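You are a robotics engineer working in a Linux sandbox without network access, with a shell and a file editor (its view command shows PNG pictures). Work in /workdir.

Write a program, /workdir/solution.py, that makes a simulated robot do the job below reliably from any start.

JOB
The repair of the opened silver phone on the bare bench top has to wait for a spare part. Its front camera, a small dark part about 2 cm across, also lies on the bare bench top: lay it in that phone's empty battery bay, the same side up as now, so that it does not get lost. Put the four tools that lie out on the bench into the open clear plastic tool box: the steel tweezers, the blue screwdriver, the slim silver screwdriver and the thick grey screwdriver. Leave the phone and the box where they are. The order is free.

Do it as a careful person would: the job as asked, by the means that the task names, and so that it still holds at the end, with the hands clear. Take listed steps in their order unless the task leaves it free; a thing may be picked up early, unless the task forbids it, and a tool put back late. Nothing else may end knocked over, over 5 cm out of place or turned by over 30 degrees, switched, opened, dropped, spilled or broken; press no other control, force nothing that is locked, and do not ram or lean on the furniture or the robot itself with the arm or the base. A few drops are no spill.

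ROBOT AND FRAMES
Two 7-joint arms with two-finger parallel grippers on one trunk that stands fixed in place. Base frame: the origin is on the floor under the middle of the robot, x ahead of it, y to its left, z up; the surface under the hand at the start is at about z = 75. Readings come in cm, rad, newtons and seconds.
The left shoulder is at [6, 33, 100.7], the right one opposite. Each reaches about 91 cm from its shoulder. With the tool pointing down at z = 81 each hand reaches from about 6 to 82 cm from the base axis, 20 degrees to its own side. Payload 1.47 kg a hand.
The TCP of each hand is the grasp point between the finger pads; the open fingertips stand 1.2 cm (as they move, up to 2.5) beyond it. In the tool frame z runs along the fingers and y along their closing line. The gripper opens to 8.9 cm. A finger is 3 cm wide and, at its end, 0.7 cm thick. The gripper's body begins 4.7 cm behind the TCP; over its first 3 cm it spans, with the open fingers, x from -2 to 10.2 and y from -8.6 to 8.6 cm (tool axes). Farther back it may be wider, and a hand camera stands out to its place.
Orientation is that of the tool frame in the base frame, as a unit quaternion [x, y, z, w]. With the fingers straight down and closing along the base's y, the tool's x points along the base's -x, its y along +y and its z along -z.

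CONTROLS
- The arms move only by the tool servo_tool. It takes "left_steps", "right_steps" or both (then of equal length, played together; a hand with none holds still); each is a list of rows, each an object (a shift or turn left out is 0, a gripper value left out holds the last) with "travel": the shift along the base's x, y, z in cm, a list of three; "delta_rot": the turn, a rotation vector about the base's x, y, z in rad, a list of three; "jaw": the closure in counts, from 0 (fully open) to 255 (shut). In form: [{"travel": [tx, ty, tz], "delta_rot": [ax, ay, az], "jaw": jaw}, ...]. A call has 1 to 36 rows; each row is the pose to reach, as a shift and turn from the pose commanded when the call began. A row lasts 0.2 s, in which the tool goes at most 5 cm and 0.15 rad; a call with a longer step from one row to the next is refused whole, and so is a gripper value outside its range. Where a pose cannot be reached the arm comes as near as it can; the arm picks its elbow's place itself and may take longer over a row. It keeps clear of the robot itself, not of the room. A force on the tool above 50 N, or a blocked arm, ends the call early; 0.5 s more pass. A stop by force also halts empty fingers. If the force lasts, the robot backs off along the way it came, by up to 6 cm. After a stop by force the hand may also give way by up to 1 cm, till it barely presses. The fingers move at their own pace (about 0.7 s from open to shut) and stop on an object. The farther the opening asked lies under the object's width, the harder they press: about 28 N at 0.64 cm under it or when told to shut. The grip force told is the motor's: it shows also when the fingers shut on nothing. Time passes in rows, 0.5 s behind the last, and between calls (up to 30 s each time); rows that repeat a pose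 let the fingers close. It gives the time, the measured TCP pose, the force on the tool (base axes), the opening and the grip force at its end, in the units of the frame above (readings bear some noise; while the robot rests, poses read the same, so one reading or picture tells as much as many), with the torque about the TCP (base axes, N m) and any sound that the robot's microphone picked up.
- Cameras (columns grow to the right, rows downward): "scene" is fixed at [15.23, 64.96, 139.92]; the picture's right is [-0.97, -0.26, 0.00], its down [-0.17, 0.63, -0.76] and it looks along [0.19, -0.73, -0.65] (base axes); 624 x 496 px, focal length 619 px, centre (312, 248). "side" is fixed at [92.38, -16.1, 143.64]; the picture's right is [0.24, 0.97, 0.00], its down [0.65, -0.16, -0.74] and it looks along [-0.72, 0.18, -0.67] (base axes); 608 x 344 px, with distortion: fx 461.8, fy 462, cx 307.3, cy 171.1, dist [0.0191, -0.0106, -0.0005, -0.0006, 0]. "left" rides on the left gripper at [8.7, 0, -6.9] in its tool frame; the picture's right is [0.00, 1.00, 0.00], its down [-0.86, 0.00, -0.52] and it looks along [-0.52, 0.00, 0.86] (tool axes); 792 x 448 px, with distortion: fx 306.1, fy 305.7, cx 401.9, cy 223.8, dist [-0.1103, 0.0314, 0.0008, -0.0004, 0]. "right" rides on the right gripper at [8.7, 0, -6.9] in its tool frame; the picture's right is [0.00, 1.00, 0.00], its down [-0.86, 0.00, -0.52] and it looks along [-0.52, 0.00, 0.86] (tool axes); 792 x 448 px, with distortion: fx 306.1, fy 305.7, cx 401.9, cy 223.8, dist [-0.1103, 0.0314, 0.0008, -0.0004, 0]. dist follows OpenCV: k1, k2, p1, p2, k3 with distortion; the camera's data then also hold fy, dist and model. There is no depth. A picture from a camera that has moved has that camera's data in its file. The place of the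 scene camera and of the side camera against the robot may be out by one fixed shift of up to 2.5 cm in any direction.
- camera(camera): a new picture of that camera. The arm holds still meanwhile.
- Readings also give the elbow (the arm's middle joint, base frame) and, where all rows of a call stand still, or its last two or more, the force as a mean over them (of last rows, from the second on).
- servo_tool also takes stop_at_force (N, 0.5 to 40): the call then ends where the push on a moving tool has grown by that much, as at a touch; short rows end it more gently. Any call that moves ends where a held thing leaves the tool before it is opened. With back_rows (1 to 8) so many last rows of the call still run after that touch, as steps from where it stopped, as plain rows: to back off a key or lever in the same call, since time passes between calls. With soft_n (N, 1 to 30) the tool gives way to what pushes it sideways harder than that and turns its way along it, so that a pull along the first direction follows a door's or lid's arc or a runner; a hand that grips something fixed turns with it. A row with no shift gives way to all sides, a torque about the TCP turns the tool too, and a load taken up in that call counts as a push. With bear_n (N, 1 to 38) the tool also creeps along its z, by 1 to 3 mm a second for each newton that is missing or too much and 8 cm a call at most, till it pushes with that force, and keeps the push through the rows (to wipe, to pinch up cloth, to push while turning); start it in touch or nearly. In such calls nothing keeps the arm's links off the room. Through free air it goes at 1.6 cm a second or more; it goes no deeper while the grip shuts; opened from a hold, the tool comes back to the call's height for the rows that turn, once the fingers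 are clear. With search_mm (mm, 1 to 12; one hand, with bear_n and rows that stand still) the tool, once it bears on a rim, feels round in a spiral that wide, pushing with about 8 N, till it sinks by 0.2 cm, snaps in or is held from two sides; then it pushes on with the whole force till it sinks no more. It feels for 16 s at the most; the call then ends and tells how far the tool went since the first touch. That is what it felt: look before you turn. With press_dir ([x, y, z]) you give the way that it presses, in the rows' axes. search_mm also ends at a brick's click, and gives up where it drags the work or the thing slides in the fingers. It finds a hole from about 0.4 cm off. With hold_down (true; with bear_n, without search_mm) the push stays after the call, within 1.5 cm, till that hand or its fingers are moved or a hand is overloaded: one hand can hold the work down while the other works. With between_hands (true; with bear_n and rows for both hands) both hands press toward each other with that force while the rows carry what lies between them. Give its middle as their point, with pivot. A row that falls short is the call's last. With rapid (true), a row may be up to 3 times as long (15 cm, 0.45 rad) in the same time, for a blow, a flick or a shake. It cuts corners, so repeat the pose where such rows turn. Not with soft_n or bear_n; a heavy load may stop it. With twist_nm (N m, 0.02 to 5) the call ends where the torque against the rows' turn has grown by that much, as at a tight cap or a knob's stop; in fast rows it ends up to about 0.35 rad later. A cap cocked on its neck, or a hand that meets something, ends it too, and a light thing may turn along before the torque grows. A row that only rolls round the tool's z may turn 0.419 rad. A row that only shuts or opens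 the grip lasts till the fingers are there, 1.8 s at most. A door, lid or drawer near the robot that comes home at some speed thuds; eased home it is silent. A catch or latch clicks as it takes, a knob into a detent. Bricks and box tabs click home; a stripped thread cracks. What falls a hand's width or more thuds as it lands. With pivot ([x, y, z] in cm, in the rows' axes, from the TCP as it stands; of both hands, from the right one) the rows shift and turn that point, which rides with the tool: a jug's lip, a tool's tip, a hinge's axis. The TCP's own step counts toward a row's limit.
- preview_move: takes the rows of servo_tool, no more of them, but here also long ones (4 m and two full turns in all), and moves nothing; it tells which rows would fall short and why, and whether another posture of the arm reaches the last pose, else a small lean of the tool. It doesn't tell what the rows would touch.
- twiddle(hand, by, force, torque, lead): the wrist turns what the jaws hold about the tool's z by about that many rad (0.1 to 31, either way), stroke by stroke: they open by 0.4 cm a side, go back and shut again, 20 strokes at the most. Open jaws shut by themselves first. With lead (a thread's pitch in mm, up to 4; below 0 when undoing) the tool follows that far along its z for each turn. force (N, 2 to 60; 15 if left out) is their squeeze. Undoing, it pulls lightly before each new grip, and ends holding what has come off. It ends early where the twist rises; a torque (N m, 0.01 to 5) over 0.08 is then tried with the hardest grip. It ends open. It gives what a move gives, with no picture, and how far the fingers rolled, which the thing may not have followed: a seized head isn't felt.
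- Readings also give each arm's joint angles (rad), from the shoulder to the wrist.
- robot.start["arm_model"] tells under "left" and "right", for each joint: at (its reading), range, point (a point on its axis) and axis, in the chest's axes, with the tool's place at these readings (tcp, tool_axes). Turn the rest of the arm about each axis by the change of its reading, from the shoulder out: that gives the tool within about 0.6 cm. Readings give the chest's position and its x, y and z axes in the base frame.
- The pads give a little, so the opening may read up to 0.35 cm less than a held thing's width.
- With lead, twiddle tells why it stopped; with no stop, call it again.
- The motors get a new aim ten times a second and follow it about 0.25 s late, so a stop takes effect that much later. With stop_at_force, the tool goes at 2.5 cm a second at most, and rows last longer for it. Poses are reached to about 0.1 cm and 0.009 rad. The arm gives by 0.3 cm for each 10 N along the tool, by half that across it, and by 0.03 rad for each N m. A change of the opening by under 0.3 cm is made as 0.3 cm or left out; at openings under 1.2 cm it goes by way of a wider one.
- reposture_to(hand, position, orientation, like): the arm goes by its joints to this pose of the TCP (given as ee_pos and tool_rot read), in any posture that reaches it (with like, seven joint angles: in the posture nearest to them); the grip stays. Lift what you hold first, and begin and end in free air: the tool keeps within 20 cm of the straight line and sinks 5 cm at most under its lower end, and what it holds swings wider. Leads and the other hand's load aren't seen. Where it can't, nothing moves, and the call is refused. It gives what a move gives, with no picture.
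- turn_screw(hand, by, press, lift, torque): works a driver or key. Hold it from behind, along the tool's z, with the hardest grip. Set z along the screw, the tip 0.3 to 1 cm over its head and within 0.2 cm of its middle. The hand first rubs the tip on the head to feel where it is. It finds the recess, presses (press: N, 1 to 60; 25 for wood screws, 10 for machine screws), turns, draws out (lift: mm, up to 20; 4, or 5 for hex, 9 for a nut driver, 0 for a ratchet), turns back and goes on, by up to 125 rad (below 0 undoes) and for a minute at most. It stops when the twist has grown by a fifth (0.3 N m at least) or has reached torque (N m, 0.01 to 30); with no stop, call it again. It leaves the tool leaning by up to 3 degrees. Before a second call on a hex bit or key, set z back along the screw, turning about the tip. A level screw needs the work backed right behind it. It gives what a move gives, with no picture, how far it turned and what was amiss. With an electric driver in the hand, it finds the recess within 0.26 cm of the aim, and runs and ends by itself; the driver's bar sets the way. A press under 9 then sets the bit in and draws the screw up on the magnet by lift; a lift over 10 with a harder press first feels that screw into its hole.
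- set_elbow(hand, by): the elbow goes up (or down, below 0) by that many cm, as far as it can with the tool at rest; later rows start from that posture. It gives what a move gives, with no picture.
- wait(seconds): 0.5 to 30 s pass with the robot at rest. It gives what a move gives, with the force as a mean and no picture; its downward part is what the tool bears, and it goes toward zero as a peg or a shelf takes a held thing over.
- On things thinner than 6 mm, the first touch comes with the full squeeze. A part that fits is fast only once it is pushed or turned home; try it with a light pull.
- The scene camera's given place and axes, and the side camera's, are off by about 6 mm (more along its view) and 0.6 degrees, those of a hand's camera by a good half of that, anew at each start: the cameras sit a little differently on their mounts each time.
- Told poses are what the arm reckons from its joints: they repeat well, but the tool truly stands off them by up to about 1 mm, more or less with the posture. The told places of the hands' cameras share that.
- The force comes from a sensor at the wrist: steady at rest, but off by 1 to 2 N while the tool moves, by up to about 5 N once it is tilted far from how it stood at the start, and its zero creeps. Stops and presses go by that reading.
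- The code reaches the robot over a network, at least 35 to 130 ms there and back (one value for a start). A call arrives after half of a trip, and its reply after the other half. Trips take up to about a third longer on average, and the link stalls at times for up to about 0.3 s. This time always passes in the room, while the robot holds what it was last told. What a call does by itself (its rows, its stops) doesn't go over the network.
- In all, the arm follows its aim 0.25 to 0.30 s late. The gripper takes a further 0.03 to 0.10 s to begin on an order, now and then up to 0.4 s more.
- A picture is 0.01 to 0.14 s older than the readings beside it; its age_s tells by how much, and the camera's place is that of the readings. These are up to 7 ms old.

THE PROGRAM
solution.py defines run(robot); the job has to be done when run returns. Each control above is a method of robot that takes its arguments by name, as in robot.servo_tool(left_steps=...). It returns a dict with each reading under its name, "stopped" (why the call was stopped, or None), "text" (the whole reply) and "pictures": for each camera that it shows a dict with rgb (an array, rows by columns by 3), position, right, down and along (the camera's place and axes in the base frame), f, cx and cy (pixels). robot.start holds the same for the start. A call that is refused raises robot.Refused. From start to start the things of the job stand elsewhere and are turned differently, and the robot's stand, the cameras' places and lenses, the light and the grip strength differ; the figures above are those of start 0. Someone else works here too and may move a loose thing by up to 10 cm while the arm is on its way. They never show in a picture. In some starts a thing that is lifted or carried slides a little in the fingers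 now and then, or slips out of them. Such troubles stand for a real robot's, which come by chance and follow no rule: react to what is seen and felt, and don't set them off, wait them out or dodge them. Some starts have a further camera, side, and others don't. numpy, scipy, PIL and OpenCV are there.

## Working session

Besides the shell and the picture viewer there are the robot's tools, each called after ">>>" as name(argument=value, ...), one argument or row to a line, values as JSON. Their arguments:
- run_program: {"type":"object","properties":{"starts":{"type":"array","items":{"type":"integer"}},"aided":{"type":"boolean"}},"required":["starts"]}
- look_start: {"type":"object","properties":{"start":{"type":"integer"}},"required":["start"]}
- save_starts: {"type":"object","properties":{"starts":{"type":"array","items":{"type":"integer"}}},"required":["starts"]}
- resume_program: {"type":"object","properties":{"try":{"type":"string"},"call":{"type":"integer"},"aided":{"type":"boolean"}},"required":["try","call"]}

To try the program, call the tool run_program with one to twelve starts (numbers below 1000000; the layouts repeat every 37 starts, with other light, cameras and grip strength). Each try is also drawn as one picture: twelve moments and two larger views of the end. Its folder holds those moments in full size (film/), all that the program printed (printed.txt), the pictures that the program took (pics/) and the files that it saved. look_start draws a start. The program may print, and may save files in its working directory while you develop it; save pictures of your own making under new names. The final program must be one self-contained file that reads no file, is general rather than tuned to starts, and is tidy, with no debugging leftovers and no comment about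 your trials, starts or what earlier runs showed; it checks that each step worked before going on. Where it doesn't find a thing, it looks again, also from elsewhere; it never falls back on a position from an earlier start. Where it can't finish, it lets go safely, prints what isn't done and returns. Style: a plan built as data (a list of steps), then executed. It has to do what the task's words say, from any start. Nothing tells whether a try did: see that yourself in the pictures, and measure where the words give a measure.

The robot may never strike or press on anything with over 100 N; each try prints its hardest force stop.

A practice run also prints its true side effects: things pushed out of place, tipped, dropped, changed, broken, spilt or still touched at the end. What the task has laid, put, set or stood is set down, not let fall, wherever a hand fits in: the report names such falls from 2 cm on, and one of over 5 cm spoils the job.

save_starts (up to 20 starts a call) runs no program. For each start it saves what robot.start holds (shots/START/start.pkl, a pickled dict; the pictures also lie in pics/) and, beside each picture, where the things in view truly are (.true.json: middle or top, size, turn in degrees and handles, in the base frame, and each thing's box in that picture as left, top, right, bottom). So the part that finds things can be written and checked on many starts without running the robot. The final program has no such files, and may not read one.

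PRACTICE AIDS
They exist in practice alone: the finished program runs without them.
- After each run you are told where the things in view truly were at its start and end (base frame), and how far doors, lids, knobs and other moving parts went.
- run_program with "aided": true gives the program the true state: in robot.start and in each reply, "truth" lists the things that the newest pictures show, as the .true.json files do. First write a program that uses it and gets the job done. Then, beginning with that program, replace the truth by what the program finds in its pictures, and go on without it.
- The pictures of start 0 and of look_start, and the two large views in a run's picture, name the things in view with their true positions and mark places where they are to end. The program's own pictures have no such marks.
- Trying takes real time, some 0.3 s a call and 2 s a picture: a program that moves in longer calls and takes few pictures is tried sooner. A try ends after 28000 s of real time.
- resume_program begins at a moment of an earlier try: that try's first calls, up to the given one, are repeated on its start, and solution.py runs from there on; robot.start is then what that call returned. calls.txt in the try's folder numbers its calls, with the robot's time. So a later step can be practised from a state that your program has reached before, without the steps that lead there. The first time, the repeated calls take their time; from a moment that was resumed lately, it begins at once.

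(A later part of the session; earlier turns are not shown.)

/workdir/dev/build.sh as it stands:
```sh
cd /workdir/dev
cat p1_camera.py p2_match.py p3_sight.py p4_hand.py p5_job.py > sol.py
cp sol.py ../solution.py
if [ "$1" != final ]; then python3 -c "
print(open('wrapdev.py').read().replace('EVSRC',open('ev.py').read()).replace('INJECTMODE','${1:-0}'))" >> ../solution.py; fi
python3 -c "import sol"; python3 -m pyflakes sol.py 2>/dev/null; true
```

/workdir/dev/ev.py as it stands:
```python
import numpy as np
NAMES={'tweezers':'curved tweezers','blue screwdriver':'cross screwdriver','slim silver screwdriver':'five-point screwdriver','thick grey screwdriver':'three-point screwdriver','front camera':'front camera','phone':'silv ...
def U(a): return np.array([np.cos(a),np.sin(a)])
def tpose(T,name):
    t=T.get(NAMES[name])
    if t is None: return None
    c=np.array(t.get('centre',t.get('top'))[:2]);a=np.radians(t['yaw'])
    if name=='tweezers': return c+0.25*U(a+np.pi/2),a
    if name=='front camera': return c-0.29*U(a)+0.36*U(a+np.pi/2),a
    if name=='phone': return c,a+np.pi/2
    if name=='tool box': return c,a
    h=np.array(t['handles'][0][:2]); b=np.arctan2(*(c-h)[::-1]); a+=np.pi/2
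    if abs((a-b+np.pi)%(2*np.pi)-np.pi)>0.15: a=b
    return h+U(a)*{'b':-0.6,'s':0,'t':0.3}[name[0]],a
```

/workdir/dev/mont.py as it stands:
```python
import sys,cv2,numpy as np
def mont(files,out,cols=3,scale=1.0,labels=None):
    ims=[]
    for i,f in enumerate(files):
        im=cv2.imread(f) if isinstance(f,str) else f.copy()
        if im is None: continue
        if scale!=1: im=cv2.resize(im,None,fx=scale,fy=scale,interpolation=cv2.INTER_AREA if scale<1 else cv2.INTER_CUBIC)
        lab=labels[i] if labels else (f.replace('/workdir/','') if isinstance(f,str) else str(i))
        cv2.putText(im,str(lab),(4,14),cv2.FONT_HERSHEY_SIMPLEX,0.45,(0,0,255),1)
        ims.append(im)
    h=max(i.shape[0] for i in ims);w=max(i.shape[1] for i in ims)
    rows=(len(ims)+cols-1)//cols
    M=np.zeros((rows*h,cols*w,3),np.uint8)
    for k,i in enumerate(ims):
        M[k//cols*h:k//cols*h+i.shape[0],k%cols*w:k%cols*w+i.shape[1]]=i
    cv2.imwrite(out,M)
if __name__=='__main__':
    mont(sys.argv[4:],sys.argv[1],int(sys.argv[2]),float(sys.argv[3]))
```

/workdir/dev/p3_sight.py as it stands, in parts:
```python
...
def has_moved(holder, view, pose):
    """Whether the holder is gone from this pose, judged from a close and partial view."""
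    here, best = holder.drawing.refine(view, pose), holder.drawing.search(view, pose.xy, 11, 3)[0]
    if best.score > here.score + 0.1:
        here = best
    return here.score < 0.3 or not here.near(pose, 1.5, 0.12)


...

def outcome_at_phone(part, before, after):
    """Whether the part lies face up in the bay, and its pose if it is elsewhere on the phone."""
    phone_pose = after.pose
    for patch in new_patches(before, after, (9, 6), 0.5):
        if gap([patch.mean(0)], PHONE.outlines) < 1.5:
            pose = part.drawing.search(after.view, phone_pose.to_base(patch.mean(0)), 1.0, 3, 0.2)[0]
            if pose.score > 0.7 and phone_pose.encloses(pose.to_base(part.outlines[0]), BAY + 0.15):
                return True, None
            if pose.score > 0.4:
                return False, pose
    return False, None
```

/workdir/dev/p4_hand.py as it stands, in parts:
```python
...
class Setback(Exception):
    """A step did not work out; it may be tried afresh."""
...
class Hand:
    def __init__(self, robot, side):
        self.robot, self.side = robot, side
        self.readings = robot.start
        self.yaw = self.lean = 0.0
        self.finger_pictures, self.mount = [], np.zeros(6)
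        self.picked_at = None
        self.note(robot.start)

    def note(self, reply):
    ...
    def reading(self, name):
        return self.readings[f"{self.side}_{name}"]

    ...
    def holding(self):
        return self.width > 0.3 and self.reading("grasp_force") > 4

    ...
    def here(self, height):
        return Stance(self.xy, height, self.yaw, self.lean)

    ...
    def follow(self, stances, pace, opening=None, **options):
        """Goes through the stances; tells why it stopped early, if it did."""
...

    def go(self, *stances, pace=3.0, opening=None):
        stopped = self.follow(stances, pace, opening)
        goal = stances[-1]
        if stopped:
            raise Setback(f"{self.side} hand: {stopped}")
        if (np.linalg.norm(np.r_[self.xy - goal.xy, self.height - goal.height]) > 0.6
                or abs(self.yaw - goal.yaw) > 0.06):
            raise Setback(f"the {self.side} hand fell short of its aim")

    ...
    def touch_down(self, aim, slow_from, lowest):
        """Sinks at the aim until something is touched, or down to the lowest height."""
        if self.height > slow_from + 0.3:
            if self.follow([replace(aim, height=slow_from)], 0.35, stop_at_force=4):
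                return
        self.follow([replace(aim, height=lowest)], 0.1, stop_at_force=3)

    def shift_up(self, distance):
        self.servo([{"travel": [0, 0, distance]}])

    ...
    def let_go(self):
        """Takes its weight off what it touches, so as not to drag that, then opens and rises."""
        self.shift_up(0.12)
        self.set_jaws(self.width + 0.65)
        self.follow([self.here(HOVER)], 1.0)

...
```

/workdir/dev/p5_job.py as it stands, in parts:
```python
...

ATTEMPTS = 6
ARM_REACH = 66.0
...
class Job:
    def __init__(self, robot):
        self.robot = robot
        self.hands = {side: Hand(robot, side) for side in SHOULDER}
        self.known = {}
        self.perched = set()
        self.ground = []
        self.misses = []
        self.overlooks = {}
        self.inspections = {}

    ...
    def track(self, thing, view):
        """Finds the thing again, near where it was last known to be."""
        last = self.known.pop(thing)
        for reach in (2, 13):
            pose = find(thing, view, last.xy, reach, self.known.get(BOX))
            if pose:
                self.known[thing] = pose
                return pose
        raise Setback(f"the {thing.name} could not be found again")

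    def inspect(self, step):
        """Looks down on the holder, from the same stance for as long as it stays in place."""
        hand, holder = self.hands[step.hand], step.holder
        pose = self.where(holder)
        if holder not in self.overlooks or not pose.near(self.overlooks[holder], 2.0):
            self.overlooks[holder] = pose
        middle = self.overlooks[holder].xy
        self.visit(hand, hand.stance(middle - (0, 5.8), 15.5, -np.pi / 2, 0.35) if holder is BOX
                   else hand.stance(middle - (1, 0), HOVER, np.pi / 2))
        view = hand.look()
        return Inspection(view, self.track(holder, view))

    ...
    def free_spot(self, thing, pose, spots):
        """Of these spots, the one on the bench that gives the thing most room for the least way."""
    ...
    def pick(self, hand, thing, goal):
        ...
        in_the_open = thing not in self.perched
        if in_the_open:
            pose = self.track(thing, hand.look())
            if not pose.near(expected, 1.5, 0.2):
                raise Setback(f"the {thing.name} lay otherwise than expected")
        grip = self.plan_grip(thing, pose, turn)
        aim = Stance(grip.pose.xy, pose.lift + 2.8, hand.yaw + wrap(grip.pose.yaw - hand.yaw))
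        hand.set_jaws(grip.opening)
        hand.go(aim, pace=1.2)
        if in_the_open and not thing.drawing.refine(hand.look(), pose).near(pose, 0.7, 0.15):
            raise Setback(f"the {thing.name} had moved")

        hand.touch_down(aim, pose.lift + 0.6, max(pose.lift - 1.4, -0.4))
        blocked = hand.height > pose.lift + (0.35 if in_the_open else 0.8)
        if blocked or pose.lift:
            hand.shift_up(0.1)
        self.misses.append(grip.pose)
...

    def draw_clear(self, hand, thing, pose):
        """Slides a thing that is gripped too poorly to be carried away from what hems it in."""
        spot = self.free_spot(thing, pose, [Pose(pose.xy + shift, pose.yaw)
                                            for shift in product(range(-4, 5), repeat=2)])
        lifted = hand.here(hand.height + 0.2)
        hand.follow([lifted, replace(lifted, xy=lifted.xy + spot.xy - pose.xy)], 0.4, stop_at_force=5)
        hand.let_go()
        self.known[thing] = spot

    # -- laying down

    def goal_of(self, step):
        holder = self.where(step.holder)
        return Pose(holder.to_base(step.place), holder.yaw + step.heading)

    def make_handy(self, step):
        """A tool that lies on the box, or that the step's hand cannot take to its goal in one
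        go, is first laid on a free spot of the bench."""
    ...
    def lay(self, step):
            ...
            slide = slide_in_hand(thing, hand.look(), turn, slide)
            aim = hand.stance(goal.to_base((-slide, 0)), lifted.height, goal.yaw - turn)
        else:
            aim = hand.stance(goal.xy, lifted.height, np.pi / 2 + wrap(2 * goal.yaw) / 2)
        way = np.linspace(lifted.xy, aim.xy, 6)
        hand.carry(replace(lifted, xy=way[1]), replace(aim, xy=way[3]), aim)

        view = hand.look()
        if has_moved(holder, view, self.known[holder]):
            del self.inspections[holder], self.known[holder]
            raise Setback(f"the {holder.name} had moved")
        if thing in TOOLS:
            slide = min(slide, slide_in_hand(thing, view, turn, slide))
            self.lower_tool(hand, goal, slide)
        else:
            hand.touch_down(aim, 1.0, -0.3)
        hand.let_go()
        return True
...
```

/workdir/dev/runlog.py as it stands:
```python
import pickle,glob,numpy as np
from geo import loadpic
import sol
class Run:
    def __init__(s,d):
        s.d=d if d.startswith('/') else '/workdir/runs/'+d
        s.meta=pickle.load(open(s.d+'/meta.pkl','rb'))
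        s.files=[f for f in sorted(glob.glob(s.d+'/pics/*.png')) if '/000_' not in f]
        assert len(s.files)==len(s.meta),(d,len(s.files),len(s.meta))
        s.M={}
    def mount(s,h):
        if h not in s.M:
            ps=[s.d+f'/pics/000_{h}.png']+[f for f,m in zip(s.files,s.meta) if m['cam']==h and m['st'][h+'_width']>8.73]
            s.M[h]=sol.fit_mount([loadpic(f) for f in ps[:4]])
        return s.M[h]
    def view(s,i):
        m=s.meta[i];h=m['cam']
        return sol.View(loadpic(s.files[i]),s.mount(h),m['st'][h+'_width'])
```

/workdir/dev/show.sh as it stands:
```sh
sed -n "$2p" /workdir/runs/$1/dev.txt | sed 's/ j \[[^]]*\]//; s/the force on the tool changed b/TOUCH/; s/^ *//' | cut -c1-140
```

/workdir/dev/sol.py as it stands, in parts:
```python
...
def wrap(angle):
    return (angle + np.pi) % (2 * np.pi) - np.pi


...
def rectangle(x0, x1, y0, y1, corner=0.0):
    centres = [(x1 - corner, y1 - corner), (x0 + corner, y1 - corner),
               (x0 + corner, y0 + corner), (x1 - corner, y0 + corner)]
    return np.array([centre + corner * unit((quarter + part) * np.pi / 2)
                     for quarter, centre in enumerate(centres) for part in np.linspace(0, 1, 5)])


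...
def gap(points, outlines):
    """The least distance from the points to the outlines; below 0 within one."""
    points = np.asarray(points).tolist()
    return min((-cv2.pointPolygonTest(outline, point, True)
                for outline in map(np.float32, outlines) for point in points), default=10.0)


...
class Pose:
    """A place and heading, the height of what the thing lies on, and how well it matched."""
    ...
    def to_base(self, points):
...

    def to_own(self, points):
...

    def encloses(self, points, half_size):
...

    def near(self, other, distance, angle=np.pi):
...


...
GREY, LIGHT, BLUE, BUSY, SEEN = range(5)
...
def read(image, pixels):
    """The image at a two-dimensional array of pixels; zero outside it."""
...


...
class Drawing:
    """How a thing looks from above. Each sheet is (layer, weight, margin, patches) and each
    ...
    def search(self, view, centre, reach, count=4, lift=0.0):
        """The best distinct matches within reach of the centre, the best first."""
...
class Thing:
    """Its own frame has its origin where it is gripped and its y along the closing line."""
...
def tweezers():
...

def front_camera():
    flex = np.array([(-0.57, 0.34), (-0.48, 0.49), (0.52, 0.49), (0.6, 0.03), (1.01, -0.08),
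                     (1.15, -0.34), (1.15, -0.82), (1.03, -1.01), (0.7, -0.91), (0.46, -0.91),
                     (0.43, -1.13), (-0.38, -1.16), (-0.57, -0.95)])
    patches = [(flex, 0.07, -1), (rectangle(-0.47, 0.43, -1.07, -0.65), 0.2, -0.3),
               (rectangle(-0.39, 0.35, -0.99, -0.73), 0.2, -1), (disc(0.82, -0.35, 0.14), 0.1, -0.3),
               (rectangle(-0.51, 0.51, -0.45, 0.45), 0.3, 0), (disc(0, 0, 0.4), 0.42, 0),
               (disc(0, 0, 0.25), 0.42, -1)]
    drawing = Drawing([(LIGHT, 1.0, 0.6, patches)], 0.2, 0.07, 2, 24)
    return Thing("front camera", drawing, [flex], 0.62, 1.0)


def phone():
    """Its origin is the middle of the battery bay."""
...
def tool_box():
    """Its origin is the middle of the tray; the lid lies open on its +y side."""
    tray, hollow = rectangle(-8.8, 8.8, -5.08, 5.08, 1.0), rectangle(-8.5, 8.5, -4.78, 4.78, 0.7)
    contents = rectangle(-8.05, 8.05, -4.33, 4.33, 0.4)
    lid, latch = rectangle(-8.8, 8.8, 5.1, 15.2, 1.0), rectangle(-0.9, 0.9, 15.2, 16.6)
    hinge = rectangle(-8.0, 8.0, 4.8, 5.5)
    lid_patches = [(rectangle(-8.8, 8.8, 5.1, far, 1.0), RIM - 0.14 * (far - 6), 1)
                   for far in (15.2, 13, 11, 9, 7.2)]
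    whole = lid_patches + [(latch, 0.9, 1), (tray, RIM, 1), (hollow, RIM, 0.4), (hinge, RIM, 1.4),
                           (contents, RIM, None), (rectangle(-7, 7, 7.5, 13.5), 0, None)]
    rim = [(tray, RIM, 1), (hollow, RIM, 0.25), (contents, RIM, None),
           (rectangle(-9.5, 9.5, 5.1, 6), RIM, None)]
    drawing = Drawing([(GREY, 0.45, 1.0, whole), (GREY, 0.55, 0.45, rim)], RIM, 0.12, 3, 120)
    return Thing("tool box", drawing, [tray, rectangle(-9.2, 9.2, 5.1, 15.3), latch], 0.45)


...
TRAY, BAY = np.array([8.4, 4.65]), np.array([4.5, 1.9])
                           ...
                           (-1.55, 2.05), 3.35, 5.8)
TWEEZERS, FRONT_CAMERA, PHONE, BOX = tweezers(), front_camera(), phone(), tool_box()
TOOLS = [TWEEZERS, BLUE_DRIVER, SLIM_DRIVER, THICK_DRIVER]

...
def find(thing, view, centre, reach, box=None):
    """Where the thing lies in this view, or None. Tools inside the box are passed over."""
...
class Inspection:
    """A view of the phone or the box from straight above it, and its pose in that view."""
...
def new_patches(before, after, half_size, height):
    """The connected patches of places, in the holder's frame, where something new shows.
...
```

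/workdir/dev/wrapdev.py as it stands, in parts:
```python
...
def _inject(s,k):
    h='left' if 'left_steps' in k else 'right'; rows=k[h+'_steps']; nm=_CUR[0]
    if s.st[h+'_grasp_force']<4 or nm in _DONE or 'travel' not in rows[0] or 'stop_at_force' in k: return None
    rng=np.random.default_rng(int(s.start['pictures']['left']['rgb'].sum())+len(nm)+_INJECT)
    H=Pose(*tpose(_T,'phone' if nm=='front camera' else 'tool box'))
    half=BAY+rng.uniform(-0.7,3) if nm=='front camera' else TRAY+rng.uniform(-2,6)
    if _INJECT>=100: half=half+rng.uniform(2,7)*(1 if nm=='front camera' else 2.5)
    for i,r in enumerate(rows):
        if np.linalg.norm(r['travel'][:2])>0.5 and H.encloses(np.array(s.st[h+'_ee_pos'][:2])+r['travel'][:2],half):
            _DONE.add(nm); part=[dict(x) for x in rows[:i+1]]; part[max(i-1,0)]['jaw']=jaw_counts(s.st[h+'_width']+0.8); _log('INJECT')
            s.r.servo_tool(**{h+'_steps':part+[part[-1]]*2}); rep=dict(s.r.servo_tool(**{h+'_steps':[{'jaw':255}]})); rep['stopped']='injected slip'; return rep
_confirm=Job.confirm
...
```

```bash
cd /workdir && cat > dev/ev4.py <<'E'
import sys,re
L=open(f'/workdir/runs/{sys.argv[1]}/dev.txt').read().splitlines(); out=[]
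lim=int(sys.argv[2]) if len(sys.argv)>2 else 10**6
for i,l in enumerate(L[:lim],1):
    if l.startswith('LAY'): out.append(f'\n{i} {l[4:9]}')
    elif l.startswith('INJECT'): out.append('INJ')
    elif l.startswith('SETBACK'): out.append('S:'+re.sub(r'the (front camera|tweezers|\w+ (\w+ )?screwdriver)','',l[8:])[:34].strip())
    elif l.startswith('CONFIRM'): out.append('C:'+re.sub(r'\s+',' ',l[8:].replace('true in holder','')))
    elif 'outcome_at' in l and 'err' in l: out.append('perch'+l[l.index(' s='):])
    elif l.startswith('  grip'): out.append(l[7:].replace('along','g'))
    elif l.startswith('END'): out.append('\n'+l)
print(' '.join(out))
E
python3 dev/ev4.py 015_start10 620; grep -n "above 50\|50 N\|force on the tool [^c]" runs/015_start10/dev.txt | cut -c1-200
```

```text
22 front INJ S:left hand: injected slip perch s=0.49  err(1.28,0.10,-9.5) C:False [-2. -3.] 2 z 75.8 tilt 7 
53 front S:the fingers did not close on perch s=0.49  err(1.22,0.08,-9.5) C:False [-1.9 -3. ] 2 z 75.8 tilt 7 
71 front S:the fingers did not close on perch s=0.51  err(-1.03,-0.19,-108.6) C:False [-1.9 -2.7] 1 z 75.7 tilt 0 
90 front S:the fingers did not close on perch s=0.49  err(-0.28,-0.52,-112.0) C:False [-2.5 -2.6] 0 z 75.7 tilt 8 
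111 front S:the fingers did not close on perch s=0.45  err(1.19,-0.03,-10.1) C:False [-2.7 -2.8] 1 z 75.7 tilt 8 
132 front S:the fingers did not close on perch s=0.45  err(-0.45,-0.47,-130.2) C:False [-2.8 -2.8] 1 z 75.7 tilt 8 
151 tweez INJ S:right hand: injected slip C:False [-1.8 11.6] -172 z 76.0 tilt 8 
214 tweez S:the fingers did not close on C:False [-1.9 11.6] -168 z 76.0 tilt 8 
242 tweez g -1.5 w 1.10 op 2.90 room 0.75 S:the fingers did not close on C:False [-2. 12.4] -163 z 75.9 tilt 8 
272 tweez g 1.0 w 1.12 op 2.92 room 1.08 S:had moved 
288 tweez g 1.0 w 1.12 op 2.92 room 1.12 C:True [0.7 1.4] -180 z 76.3 tilt 2 
355 blue  INJ S:right hand: injected slip C:False [-2.7 14.3] -176 z 76.3 tilt 89 
386 blue  g 0.5 w 1.27 op 3.07 room 0.58 C:True [2.8 2.5] 178 z 76.8 tilt 90 
461 slim  INJ S:the rows must be a list of 1 to 36 C:False [-17.1 22.8] 22 z 75.6 tilt 87 
496 slim  C:True [ 1.5 -2.6] 177 z 76.7 tilt 87 
541 thick INJ S:right hand: injected slip C:False [-6.5 14.4] 179 z 76.5 tilt 90 
581 thick
708:    mv 774.8 l [47.46, 26.68, 82.47] yaw 53 w 2.81 g 0.1 F [-0.4, 0.9, 1.7] j [0.3, 0.1, -0.2, 2.4, -0.0, 0.6, -2.0]  the force on the tool passed it
```

```bash
cd /workdir && python3 dev/ev4.py 015_start0 700
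```

```text
22 front INJ S:left hand: injected slip perch s=0.55  err(1.83,-1.27,87.4) C:False [-3.5 -3.7] -178 z 75.8 tilt 5 
52 front S:the fingers met something beside perch s=0.56  err(1.78,-1.40,86.6) C:False [-3.5 -3.8] -178 z 75.8 tilt 5 
65 front S:the fingers met something beside perch s=0.56  err(1.77,-1.27,87.3) C:False [-3.5 -3.7] -178 z 75.8 tilt 5 
78 front S:the fingers met something beside perch s=0.55  err(1.76,-1.29,85.3) C:False [-3.5 -3.7] -178 z 75.8 tilt 5 
91 front S:the fingers met something beside perch s=0.54  err(1.79,-1.30,86.0) C:False [-3.5 -3.7] -178 z 75.8 tilt 5 
104 front S:the fingers met something beside C:False [-3.4 -3.7] -179 z 75.8 tilt 5 
117 tweez INJ S:right hand: injected slip C:False [ 2.1 -7.1] -179 z 75.1 tilt 0 
152 tweez g 0.0 w 1.12 op 2.27 room 0.26 S:first had to be drawn into the op 
177 tweez S:lay otherwise than expected 
182 tweez g 1.5 w 1.12 op 2.27 room 0.28 S:first had to be drawn into the op 
201 tweez S:lay otherwise than expected 
206 tweez S:lay otherwise than expected 
211 blue  INJ S:right hand: injected slip C:False [ 3.5 -9.1] -173 z 75.7 tilt 89 
239 blue  g 5.0 w 0.81 op 1.96 room 0.14 S:first had to be drawn into the op 
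266 blue  S:the tool box had moved 
300 blue  S:the tool box had moved 
349 blue  S:the tool box had moved 
398 blue  S:the tool box had moved 
447 slim  INJ S:right hand: injected slip C:False [ 2.2 -8. ] 177 z 75.6 tilt 87 
485 slim  S:could not be found again C:False [ 2.2 -8. ] 177 z 75.6 tilt 87 
502 slim  S:could not be found again C:False [ 2.2 -8. ] 177 z 75.6 tilt 87 
519 slim  S:could not be found again C:False [ 2.2 -8. ] 177 z 75.6 tilt 87 
536 slim  S:could not be found again C:False [ 2.2 -8. ] 177 z 75.6 tilt 87 
553 slim  S:could not be found again C:False [ 2.2 -8. ] 177 z 75.6 tilt 87 
570 thick INJ S:right hand: injected slip perch s=0.42  err(-0.26,0.21,8.0) C:False [ 1.8 -6.6] 178 z 76.4 tilt 92 
598 thick S:the fingers did not close on perch s=0.42  err(0.09,0.23,8.5) C:False [ 1.8 -6.6] 178 z 76.4 tilt 92 
617 thick g 1.0 w 1.68 op 3.48 room 10.00 S:the fingers did not close on perch s=0.43  err(-0.44,0.16,8.2) C:False [ 1.8 -6.6] 178 z 76.4 tilt 92 
637 thick g -1.5 w 1.68 op 3.48 room 10.00 S:the fingers did not close on perch s=0.43  err(1.18,-0.02,-164.8) C:False [ 1.8 -6.6] 178 z 76.4 tilt 92 
657 thick g -1.5 w 1.68 op 3.48 room 10.00 S:the fingers did not close on perch s=0.41  err(-0.37,0.19,8.6) C:False [ 1.8 -6.6] 178 z 76.4 tilt 92 
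677 thick S:the fingers did not close on perch s=0.40  err(-0.33,0.23,8.0) C:False [ 1.8 -6.6] 178 z 76.4 tilt 92
```

```bash
cd /workdir && bash dev/show.sh 015_start10 698,710; grep -n "find front" runs/015_start10/dev.txt | tail -8 | cut -c1-110; bash dev/show.sh 015_start10 53,64; cd dev; python3 - <<'E'
from runlog import *
from mont import mont
import cv2
out=[]
for r in ('015_start10','015_start0'):
    R=Run(r); ii=[i for i,m in enumerate(R.meta) if m['tag'].startswith('inspect:front')]
    out+= [cv2.imread(R.files[i])[100:330,230:590] for i in ii[:2]]
mont(out,'/workdir/pics/m.png',2,1.8)
E
```

```text
pic 85 inspect:front camera
find phone 2 (39.97,23.41,0) l=0.0 s=0.77  err(-0.03,0.01,0.1)
outcome_at_phone False (47.04,27.67,-38) l=0.2 s=0.43  err(9.86,7.04,-39.0)
CONFIRM False true in holder [-2.7 -2.9] 1 z 75.7 tilt 8
LAY front camera
mv 771.5 l [47.04, 27.63, 83.45] yaw 52 w 8.87 g 0.0 F [0.2, 1.0, -0.1] 
mv 772.7 l [46.99, 27.51, 83.59] yaw 52 w 2.81 g 1.1 F [-0.4, 0.1, 3.3] 
mv 773.9 l [47.82, 26.66, 82.64] yaw 51 w 3.17 g 9.1 F [-4.5, 4.2, 40.7] 
H slide -10.62 side -6.02 dz -4.44 tilt 8
SETBACK the left hand fell short of its aim
mv 774.8 l [47.46, 26.68, 82.47] yaw 53 w 2.81 g 0.1 F [-0.4, 0.9, 1.7]  the force on the tool passed it
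mv 782.4 l [37.7, 20.69, 79.09] yaw 138 w 2.75 g 0.2 F [0.2, 1.1, -0.5] 
mv 785.4 l [37.56, 20.77, 78.17] yaw 139 w 2.75 g 0.5 F [0.2, 0.8, 0.2]  TOUCH
2:  find front camera 25 (38.89,14.13,7) l=0.0 s=0.91  err(0.14,0.09,-0.4)
8:  find front camera 25 None  TRUE (38.77,14.02,7) l=0.0 s=0.00
17:  find front camera 25 (38.71,14.03,8) l=0.0 s=0.91  err(-0.06,0.02,0.6)
29:  find front camera 2 (38.77,13.97,6) l=0.0 s=0.92  err(-0.01,-0.06,-0.6)
649:  find front camera 25 None  TRUE (38.20,20.95,1) l=0.0 s=0.00
656:  find front camera 25 None  TRUE (38.20,20.95,1) l=0.0 s=0.00
LAY front camera
mv 65.0 l [40.93, 21.12, 83.48] yaw 82 w 8.87 g 0.2 F [0.1, 0.1, -0.1] 
mv 66.2 l [40.92, 21.13, 83.47] yaw 82 w 2.75 g 0.1 F [0.4, 0.1, 0.0] 
mv 67.3 l [40.9, 21.05, 80.47] yaw 82 w 2.75 g 0.1 F [-0.1, -0.2, 0.1] 
mv 69.6 l [40.84, 21.16, 78.49] yaw 83 w 2.75 g 0.2 F [-0.2, 0.0, 0.6]  TOUCH
mv 70.4 l [40.9, 21.05, 78.6] yaw 83 w 2.75 g 0.1 F [-0.1, 0.2, 0.0] 
mv 72.4 l [40.86, 21.13, 78.55] yaw 83 w 0.0 g 22.9 F [0.2, 0.2, 0.0] 
H slide -1.17 side -0.14 dz -0.25 tilt 7
mv 73.2 l [40.85, 21.13, 78.68] yaw 83 w 0.0 g 23.0 F [0.2, -0.2, -0.1] 
H slide -1.16 side -0.14 dz -0.38 tilt 7
mv 74.2 l [40.85, 21.13, 78.68] yaw 83 w 0.59 g 0.0 F [0.0, -0.2, -0.1] 
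mv 75.8 l [40.86, 21.1, 83.53] yaw 83 w 0.59 g 0.1 F [0.1, 0.0, -0.3] 
```

View /workdir/pics/m.png

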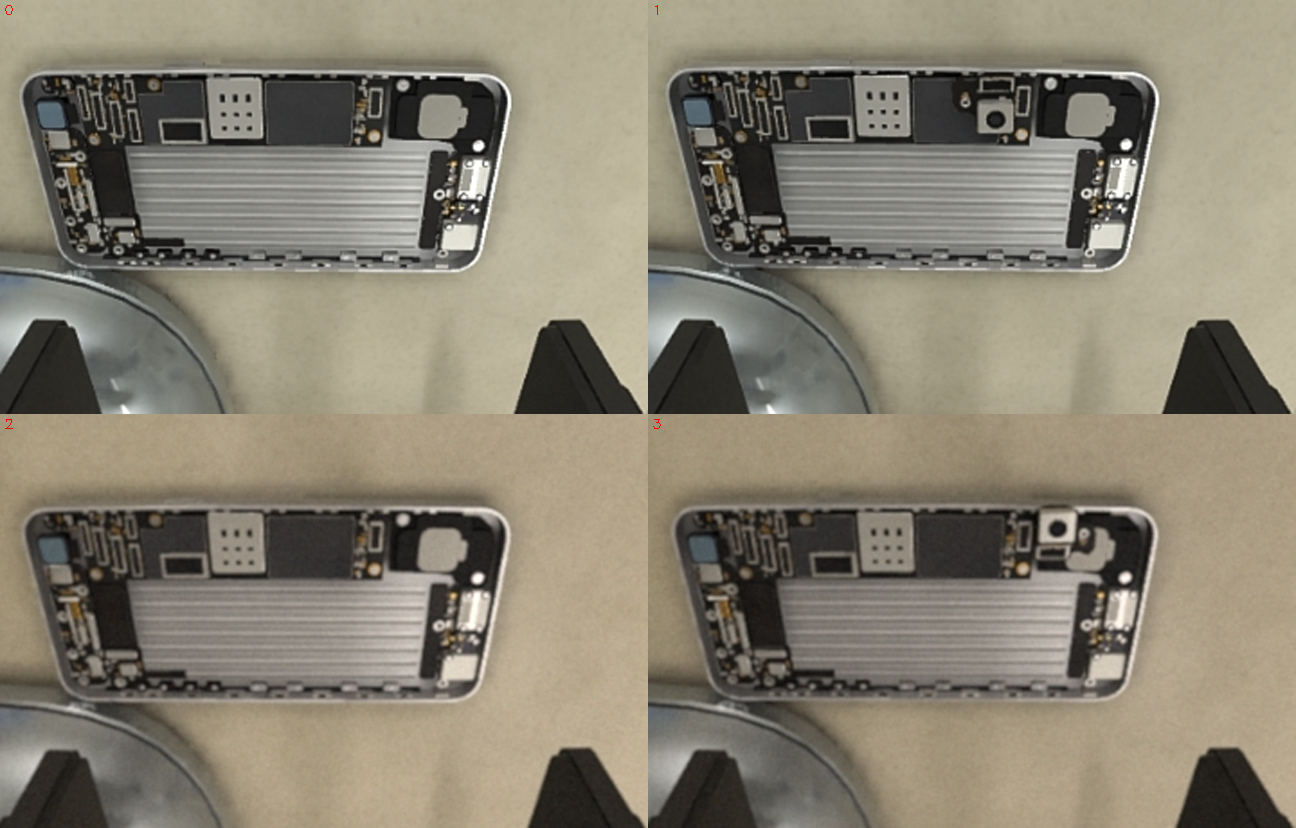

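```bash
cd /workdir && bash dev/show.sh 015_start0 152,210 | grep -v "^pic\|^H" | cut -c1-112; bash dev/show.sh 014_start26 70,86 | grep -v "^pic\|^H" | cut -c1-112
```

```text
LAY tweezers
mv 173.7 r [42.07, -35.98, 98.51] yaw -90 w 8.88 g 0.0 F [-0.1, 0.0, -0.3] 
find tweezers 25 (34.35,-23.08,-5) l=0.0 s=0.89  err(-0.10,0.27,0.5)
mv 178.3 r [42.07, 1.97, 99.56] yaw -90 w 8.88 g 0.1 F [0.4, 0.0, -0.2] 
find tweezers 25 None  TRUE (34.42,-23.35,-5) l=0.0 s=0.00
mv 183.1 r [34.28, -23.07, 83.43] yaw 176 w 8.88 g 0.0 F [0.2, 0.3, 0.0] 
find tweezers 2 (34.30,-23.26,-5) l=0.0 s=0.90  err(-0.13,0.08,0.3)
grip along 0.0 w 1.12 op 2.27 room 0.26
mv 185.4 r [34.29, -23.04, 83.45] yaw 176 w 2.27 g 0.0 F [0.2, 0.3, 0.0] 
mv 186.6 r [34.35, -22.91, 80.36] yaw 175 w 2.27 g 0.0 F [0.3, 0.1, 0.1] 
mv 188.6 r [34.34, -22.89, 79.09] yaw 175 w 2.27 g 0.0 F [-0.1, 0.2, 0.2]  TOUCH
mv 189.4 r [34.31, -22.89, 79.19] yaw 175 w 2.27 g 0.0 F [0.1, 0.0, -0.1] 
mv 191.2 r [34.32, -22.89, 79.19] yaw 175 w 0.0 g 22.8 F [-0.1, 0.0, -0.1] 
mv 193.7 r [34.3, -19.96, 79.38] yaw 175 w 0.0 g 22.5 F [-0.1, 0.2, -0.1] 
mv 194.5 r [34.28, -19.94, 79.49] yaw 175 w 0.0 g 22.6 F [0.0, 0.2, -0.1] 
mv 195.6 r [34.29, -19.94, 79.5] yaw 175 w 0.6 g 0.0 F [0.0, 0.2, -0.4] 
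mv 197.1 r [34.28, -20.03, 83.52] yaw 175 w 0.6 g 0.1 F [0.1, 0.4, -0.3] 
SETBACK the tweezers first had to be drawn into the open
LAY tweezers
mv 198.5 r [34.29, -20.14, 83.45] yaw 175 w 8.88 g 0.0 F [0.0, 0.2, -0.1] 
find tweezers 2 (33.51,-23.21,-5) l=0.0 s=0.76  err(-0.92,0.06,0.2)
SETBACK the tweezers lay otherwise than expected
LAY tweezers
mv 200.2 r [33.56, -23.22, 83.54] yaw 176 w 8.88 g 0.0 F [0.3, 0.4, 0.0] 
find tweezers 2 (34.32,-23.26,-5) l=0.0 s=0.91  err(-0.11,0.08,0.2)
grip along 1.5 w 1.12 op 2.27 room 0.28
mv 202.6 r [33.56, -23.24, 83.53] yaw 176 w 2.27 g 0.1 F [0.1, 0.4, -0.1] 
mv 204.0 r [35.81, -23.11, 80.33] yaw 175 w 2.27 g 0.1 F [0.2, 0.5, -0.1] 
mv 205.9 r [35.85, -23.07, 79.09] yaw 175 w 2.27 g 0.0 F [0.3, -0.2, 0.8]  TOUCH
mv 206.8 r [35.84, -23.07, 79.19] yaw 175 w 2.27 g 0.1 F [0.3, 0.3, -0.1] 
mv 208.5 r [35.84, -23.07, 79.18] yaw 175 w 0.0 g 23.0 F [0.2, 0.2, -0.1] 
mv 210.9 r [35.88, -20.08, 79.38] yaw 175 w 0.0 g 22.7 F [0.1, 0.2, -0.1] 
mv 211.8 r [35.85, -20.07, 79.48] yaw 175 w 0.0 g 22.9 F [0.1, 0.1, 0.0] 
mv 212.8 r [35.85, -20.06, 79.49] yaw 175 w 0.6 g 0.0 F [0.1, 0.0, 0.0] 
mv 214.5 r [35.84, -20.07, 83.46] yaw 175 w 0.6 g 0.1 F [-0.2, 0.3, -0.3] 
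SETBACK the tweezers first had to be drawn into the open
LAY tweezers
mv 215.4 r [34.38, -20.23, 83.55] yaw 175 w 8.88 g 0.0 F [0.0, 0.4, -0.1] 
find tweezers 2 (33.51,-23.20,175) l=0.0 s=0.74  err(-0.92,0.07,179.6)
SETBACK the tweezers lay otherwise than expected
LAY tweezers
mv 222.1 r [33.45, -23.23, 83.49] yaw -5 w 8.84 g 0.1 F [0.3, 0.0, -0.2] 
find tweezers 2 (34.37,-23.22,-5) l=0.0 s=0.91  err(-0.06,0.13,0.4)
SETBACK the tweezers lay otherwise than expected
SETBACK the tweezers had moved
mv 84.4 r [45.01, 14.91, 83.52] yaw 3 w 2.88 g 0.1 F [-0.2, 0.0, 0.5] 
LAY tweezers
mv 85.8 r [44.98, 14.83, 83.52] yaw 3 w 8.83 g 0.1 F [-0.4, 0.0, 0.3] 
find tweezers 2 (42.11,14.99,2) l=0.0 s=0.65  err(2.33,0.16,-0.4)
SETBACK the tweezers lay otherwise than expected
LAY tweezers
mv 87.6 r [42.07, 15.0, 83.51] yaw 2 w 8.83 g 0.0 F [-0.1, 0.0, 0.4] 
find tweezers 2 (39.66,14.92,2) l=0.0 s=0.95  err(-0.12,0.17,-0.2)
SETBACK the tweezers lay otherwise than expected
LAY tweezers
mv 89.4 r [39.66, 14.91, 83.45] yaw 1 w 8.83 g 0.0 F [-0.4, -0.2, 0.4] 
find tweezers 2 (39.72,14.90,2) l=0.0 s=0.93  err(-0.07,0.16,-0.1)
```

```bash
cd /workdir/dev && python3 - <<'E'
s=open('p2_match.py').read()
s=s.replace("def front_camera():","def front_camera(margin):").replace("Drawing([(LIGHT, 1.0, 0.6, patches)], 0.2, 0.07, 2, 24)","Drawing([(LIGHT, 1.0, margin, patches)], 0.2, 0.07, 2, 24)")
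s=s.replace("tweezers(), front_camera(), phone(), tool_box()\n","tweezers(), front_camera(0.6), phone(), tool_box()\nCAMERA_ON_ANY_GROUND = front_camera(0).drawing\n")
s=s.replace('''    return Thing("tool box", drawing, [tray, rectangle(-9.2, 9.2, 5.1, 15.3), latch], 0.45)''','''    return Thing("tool box", drawing, [rectangle(-9.2, 9.2, -5.5, 15.3), latch], 0.45)''')
open('p2_match.py','w').write(s)
E
bash build.sh; cat > t12.py <<'E'
from runlog import *
from sol import *
from ev import tpose
for r in ('015_start10','015_start0','014_start18','013_start9'):
    R=Run(r); ii=[i for i,m in enumerate(R.meta) if m['tag'].startswith('inspect:front')]
    ins=[]
    for i in ii[:7]+ii[7:][-1:]:
        v=R.view(i); T=R.meta[i]['T']; ph=find(PHONE,v,Pose(*tpose(T,'phone')).xy,2); ins.append(Inspection(v,ph))
        if len(ins)<2: continue
        P=Pose(*tpose(T,'front camera'))
        for patch in new_patches(ins[0],ins[-1],(9,6),0.5):
            ps=CAMERA_ON_ANY_GROUND.search(v,ph.to_base(patch.mean(0)),1.0,4,0.5)
            print(r,i,len(patch),patch.mean(0).round(1),[(round(p.score,2),*P.to_own(p.xy).round(2).tolist(),round(np.degrees(wrap(p.yaw-P.yaw)))) for p in ps[:2]])
    ps=CAMERA_ON_ANY_GROUND.search(ins[0].view,ph.xy,8,12,0.5); print('  phantoms',[round(p.score,2) for p in ps[:3]])
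E
python3 t12.py | sed 's/np.float64//g'
```

```text
015_start10 5 305 [-1.5 -3.1] [((0.92), 0.06, 0.12, -1), ((0.92), 0.06, 0.12, -2)]
015_start10 6 302 [-1.5 -3.1] [((0.92), 0.02, 0.09, -1), ((0.72), 0.02, 0.1, 70)]
015_start10 7 308 [-1.5 -3. ] [((0.91), -0.09, 0.05, -1), ((0.91), -0.09, 0.05, 0)]
015_start10 8 219 [-2.3 -2.8] [((0.87), 0.07, 0.0, 3), ((0.77), 0.04, 0.01, -89)]
015_start10 9 199 [-2.6 -3. ] [((0.86), 0.03, -0.02, 1), ((0.75), 0.03, 0.01, 78)]
015_start10 10 218 [-2.6 -3. ] [((0.84), 0.04, 0.07, 3), ((0.84), 0.04, 0.08, 3)]
015_start10 86 476 [7.  3.2] [((0.58), 10.29, 4.69, -83), ((0.56), 9.24, 5.06, -46)]
015_start10 86 215 [-2.2 -3.2] [((0.79), -0.01, 0.02, 1), ((0.69), -0.01, 0.04, 76)]
  phantoms [(0.69), (0.68), (0.67)]
015_start0 5 250 [-3.7 -3.3] [((0.82), 0.05, 0.04, -94), ((0.82), 0.04, 0.05, -93)]
015_start0 6 270 [-3.7 -3.4] [((0.81), 0.06, -0.05, -94), ((0.81), 0.07, -0.06, -94)]
015_start0 7 260 [-3.7 -3.3] [((0.82), 0.03, 0.04, -96), ((0.82), 0.03, 0.04, -95)]
015_start0 8 250 [-3.7 -3.4] [((0.82), 0.0, 0.04, -94), ((0.82), 0.01, 0.04, -94)]
015_start0 9 249 [-3.7 -3.3] [((0.82), 0.02, -0.04, -95), ((0.82), 0.02, -0.04, -95)]
015_start0 10 284 [-3.6 -3.3] [((0.82), 0.06, 0.05, -96), ((0.82), 0.06, 0.05, -97)]
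015_start0 120 266 [-3.6 -3.3] [((0.82), 0.03, 0.06, -95), ((0.82), 0.03, 0.06, -95)]
  phantoms [(0.69), (0.67), (0.67)]
014_start18 6 356 [-1.9  0.3] [((0.78), 0.01, 0.21, 0), ((0.53), 1.48, 0.37, -80)]
  phantoms [(0.69), (0.68), (0.67)]
013_start9 11 373 [-2.1 -0.5] [((0.85), 0.27, -0.04, 2), ((0.65), 1.72, 0.52, 71)]
  phantoms [(0.87), (0.68), (0.68)]
```

```bash
cd /workdir/dev && cat > ed.py <<'E'
def sub(f,old,new,n=1):
    s=open(f).read(); assert s.count(old)>=1,(f,old); assert n!=1 or s.count(old)==1,('many',old); open(f,'w').write(s.replace(old,new))
def span(f,a,b,new):
    s=open(f).read(); i=s.index(a); j=s.index(b,i) if b else len(s); open(f,'w').write(s[:i]+new+s[j:])
E
python3 - <<'E'
from ed import *
span('p3_sight.py','def outcome_at_phone',None,'''def outcome_at_phone(part, before, after):
    """Whether the part lies face up in the bay, and its pose if it is elsewhere on the phone."""
    for patch in new_patches(before, after, (9, 6), 0.5):
        middle = after.pose.to_base(patch.mean(0))
        pose = part.drawing.search(after.view, middle, 1.0, 3, 0.2)[0]
        if pose.score > 0.7 and after.pose.encloses(pose.to_base(part.outlines[0]), BAY + 0.15):
            return True, None
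        pose = CAMERA_ON_ANY_GROUND.search(after.view, middle, 1.0, 4, 0.5)[0]
        if pose.score > 0.72 and gap([after.pose.to_own(pose.xy)], PHONE.outlines) < 0.3:
            return False, pose
    return False, None

''')
sub('p4_hand.py','''    def go(self, *stances, pace=3.0, opening=None):
        stopped = self.follow(stances, pace, opening)''','''    def go(self, *stances, pace=3.0, **options):
        stopped = self.follow(stances, pace, **options)''')
sub('p4_hand.py','''        return self.width > 0.3 and self.reading("grasp_force") > 4''','''        return self.picked_at is not None and self.width > 0.3 and self.reading("grasp_force") > 4''')
sub('p4_hand.py','''        self.shift_up(0.12)
''','''        self.picked_at = None
        self.shift_up(0.12)
''')
span('p5_job.py','        last = self.known.pop(thing)','    def inspect','''        last, box = self.known.pop(thing), self.known.get(BOX)
        pose = find(thing, view, last.xy, 2, box)
        if not (pose and pose.near(last, 1.0, 0.2)):
            pose = find(thing, view, last.xy, 13, box) or pose
        if not pose:
            raise Setback(f"the {thing.name} could not be found again")
        self.known[thing] = pose
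        return pose

''')
sub('p5_job.py','hand.go(aim, pace=1.2)','hand.go(aim, pace=0.5, stop_at_force=6)')
span('p5_job.py','    def draw_clear','    # -- laying down','''    def draw_clear(self, hand, thing, pose):
        """Slides a thing away from what hems it in: by a grip too poor to carry it or, where
        the fingers shut above it, by a light press on its back."""
        spot = self.free_spot(thing, pose, [Pose(pose.xy + shift, pose.yaw)
                                            for shift in product(range(-4, 5), repeat=2)])
        if hand.holding:
            start, options = hand.here(hand.height + 0.2), {"stop_at_force": 5}
        else:
            hand.touch_down(hand.here(0), hand.height, 0.2)
            start, options = hand.here(hand.height), {"bear_n": 3}
        hand.follow([start, replace(start, xy=start.xy + spot.xy - pose.xy)], 0.4, **options)
        hand.let_go()
        self.known[thing] = spot

''')
sub('p5_job.py','''        if has_moved(holder, view, self.known[holder]):
''','''        if thing not in self.called_back and has_moved(holder, view, self.known[holder]):
            self.called_back.add(thing)
''')
sub('p5_job.py','''        self.perched = set()
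''','''        self.perched = set()
        self.called_back = set()
''')
sub('p5_job.py','ATTEMPTS = 6','ATTEMPTS = 8')
sub('wrapdev.py',"part+[part[-1]]*2}","(part+[part[-1]]*2)[:36]}")
E
grep -n "if 0 < gap" -B1 -A1 p5_job.py; bash build.sh 2
```

```text
151-        obstacles = [outline for outline in self.obstacles(thing)
152:                     if 0 < gap([pose.xy], [outline]) < 9 and thing not in self.perched]
153-        edge = np.concatenate([trace(outline) for outline in thing.outlines])
```

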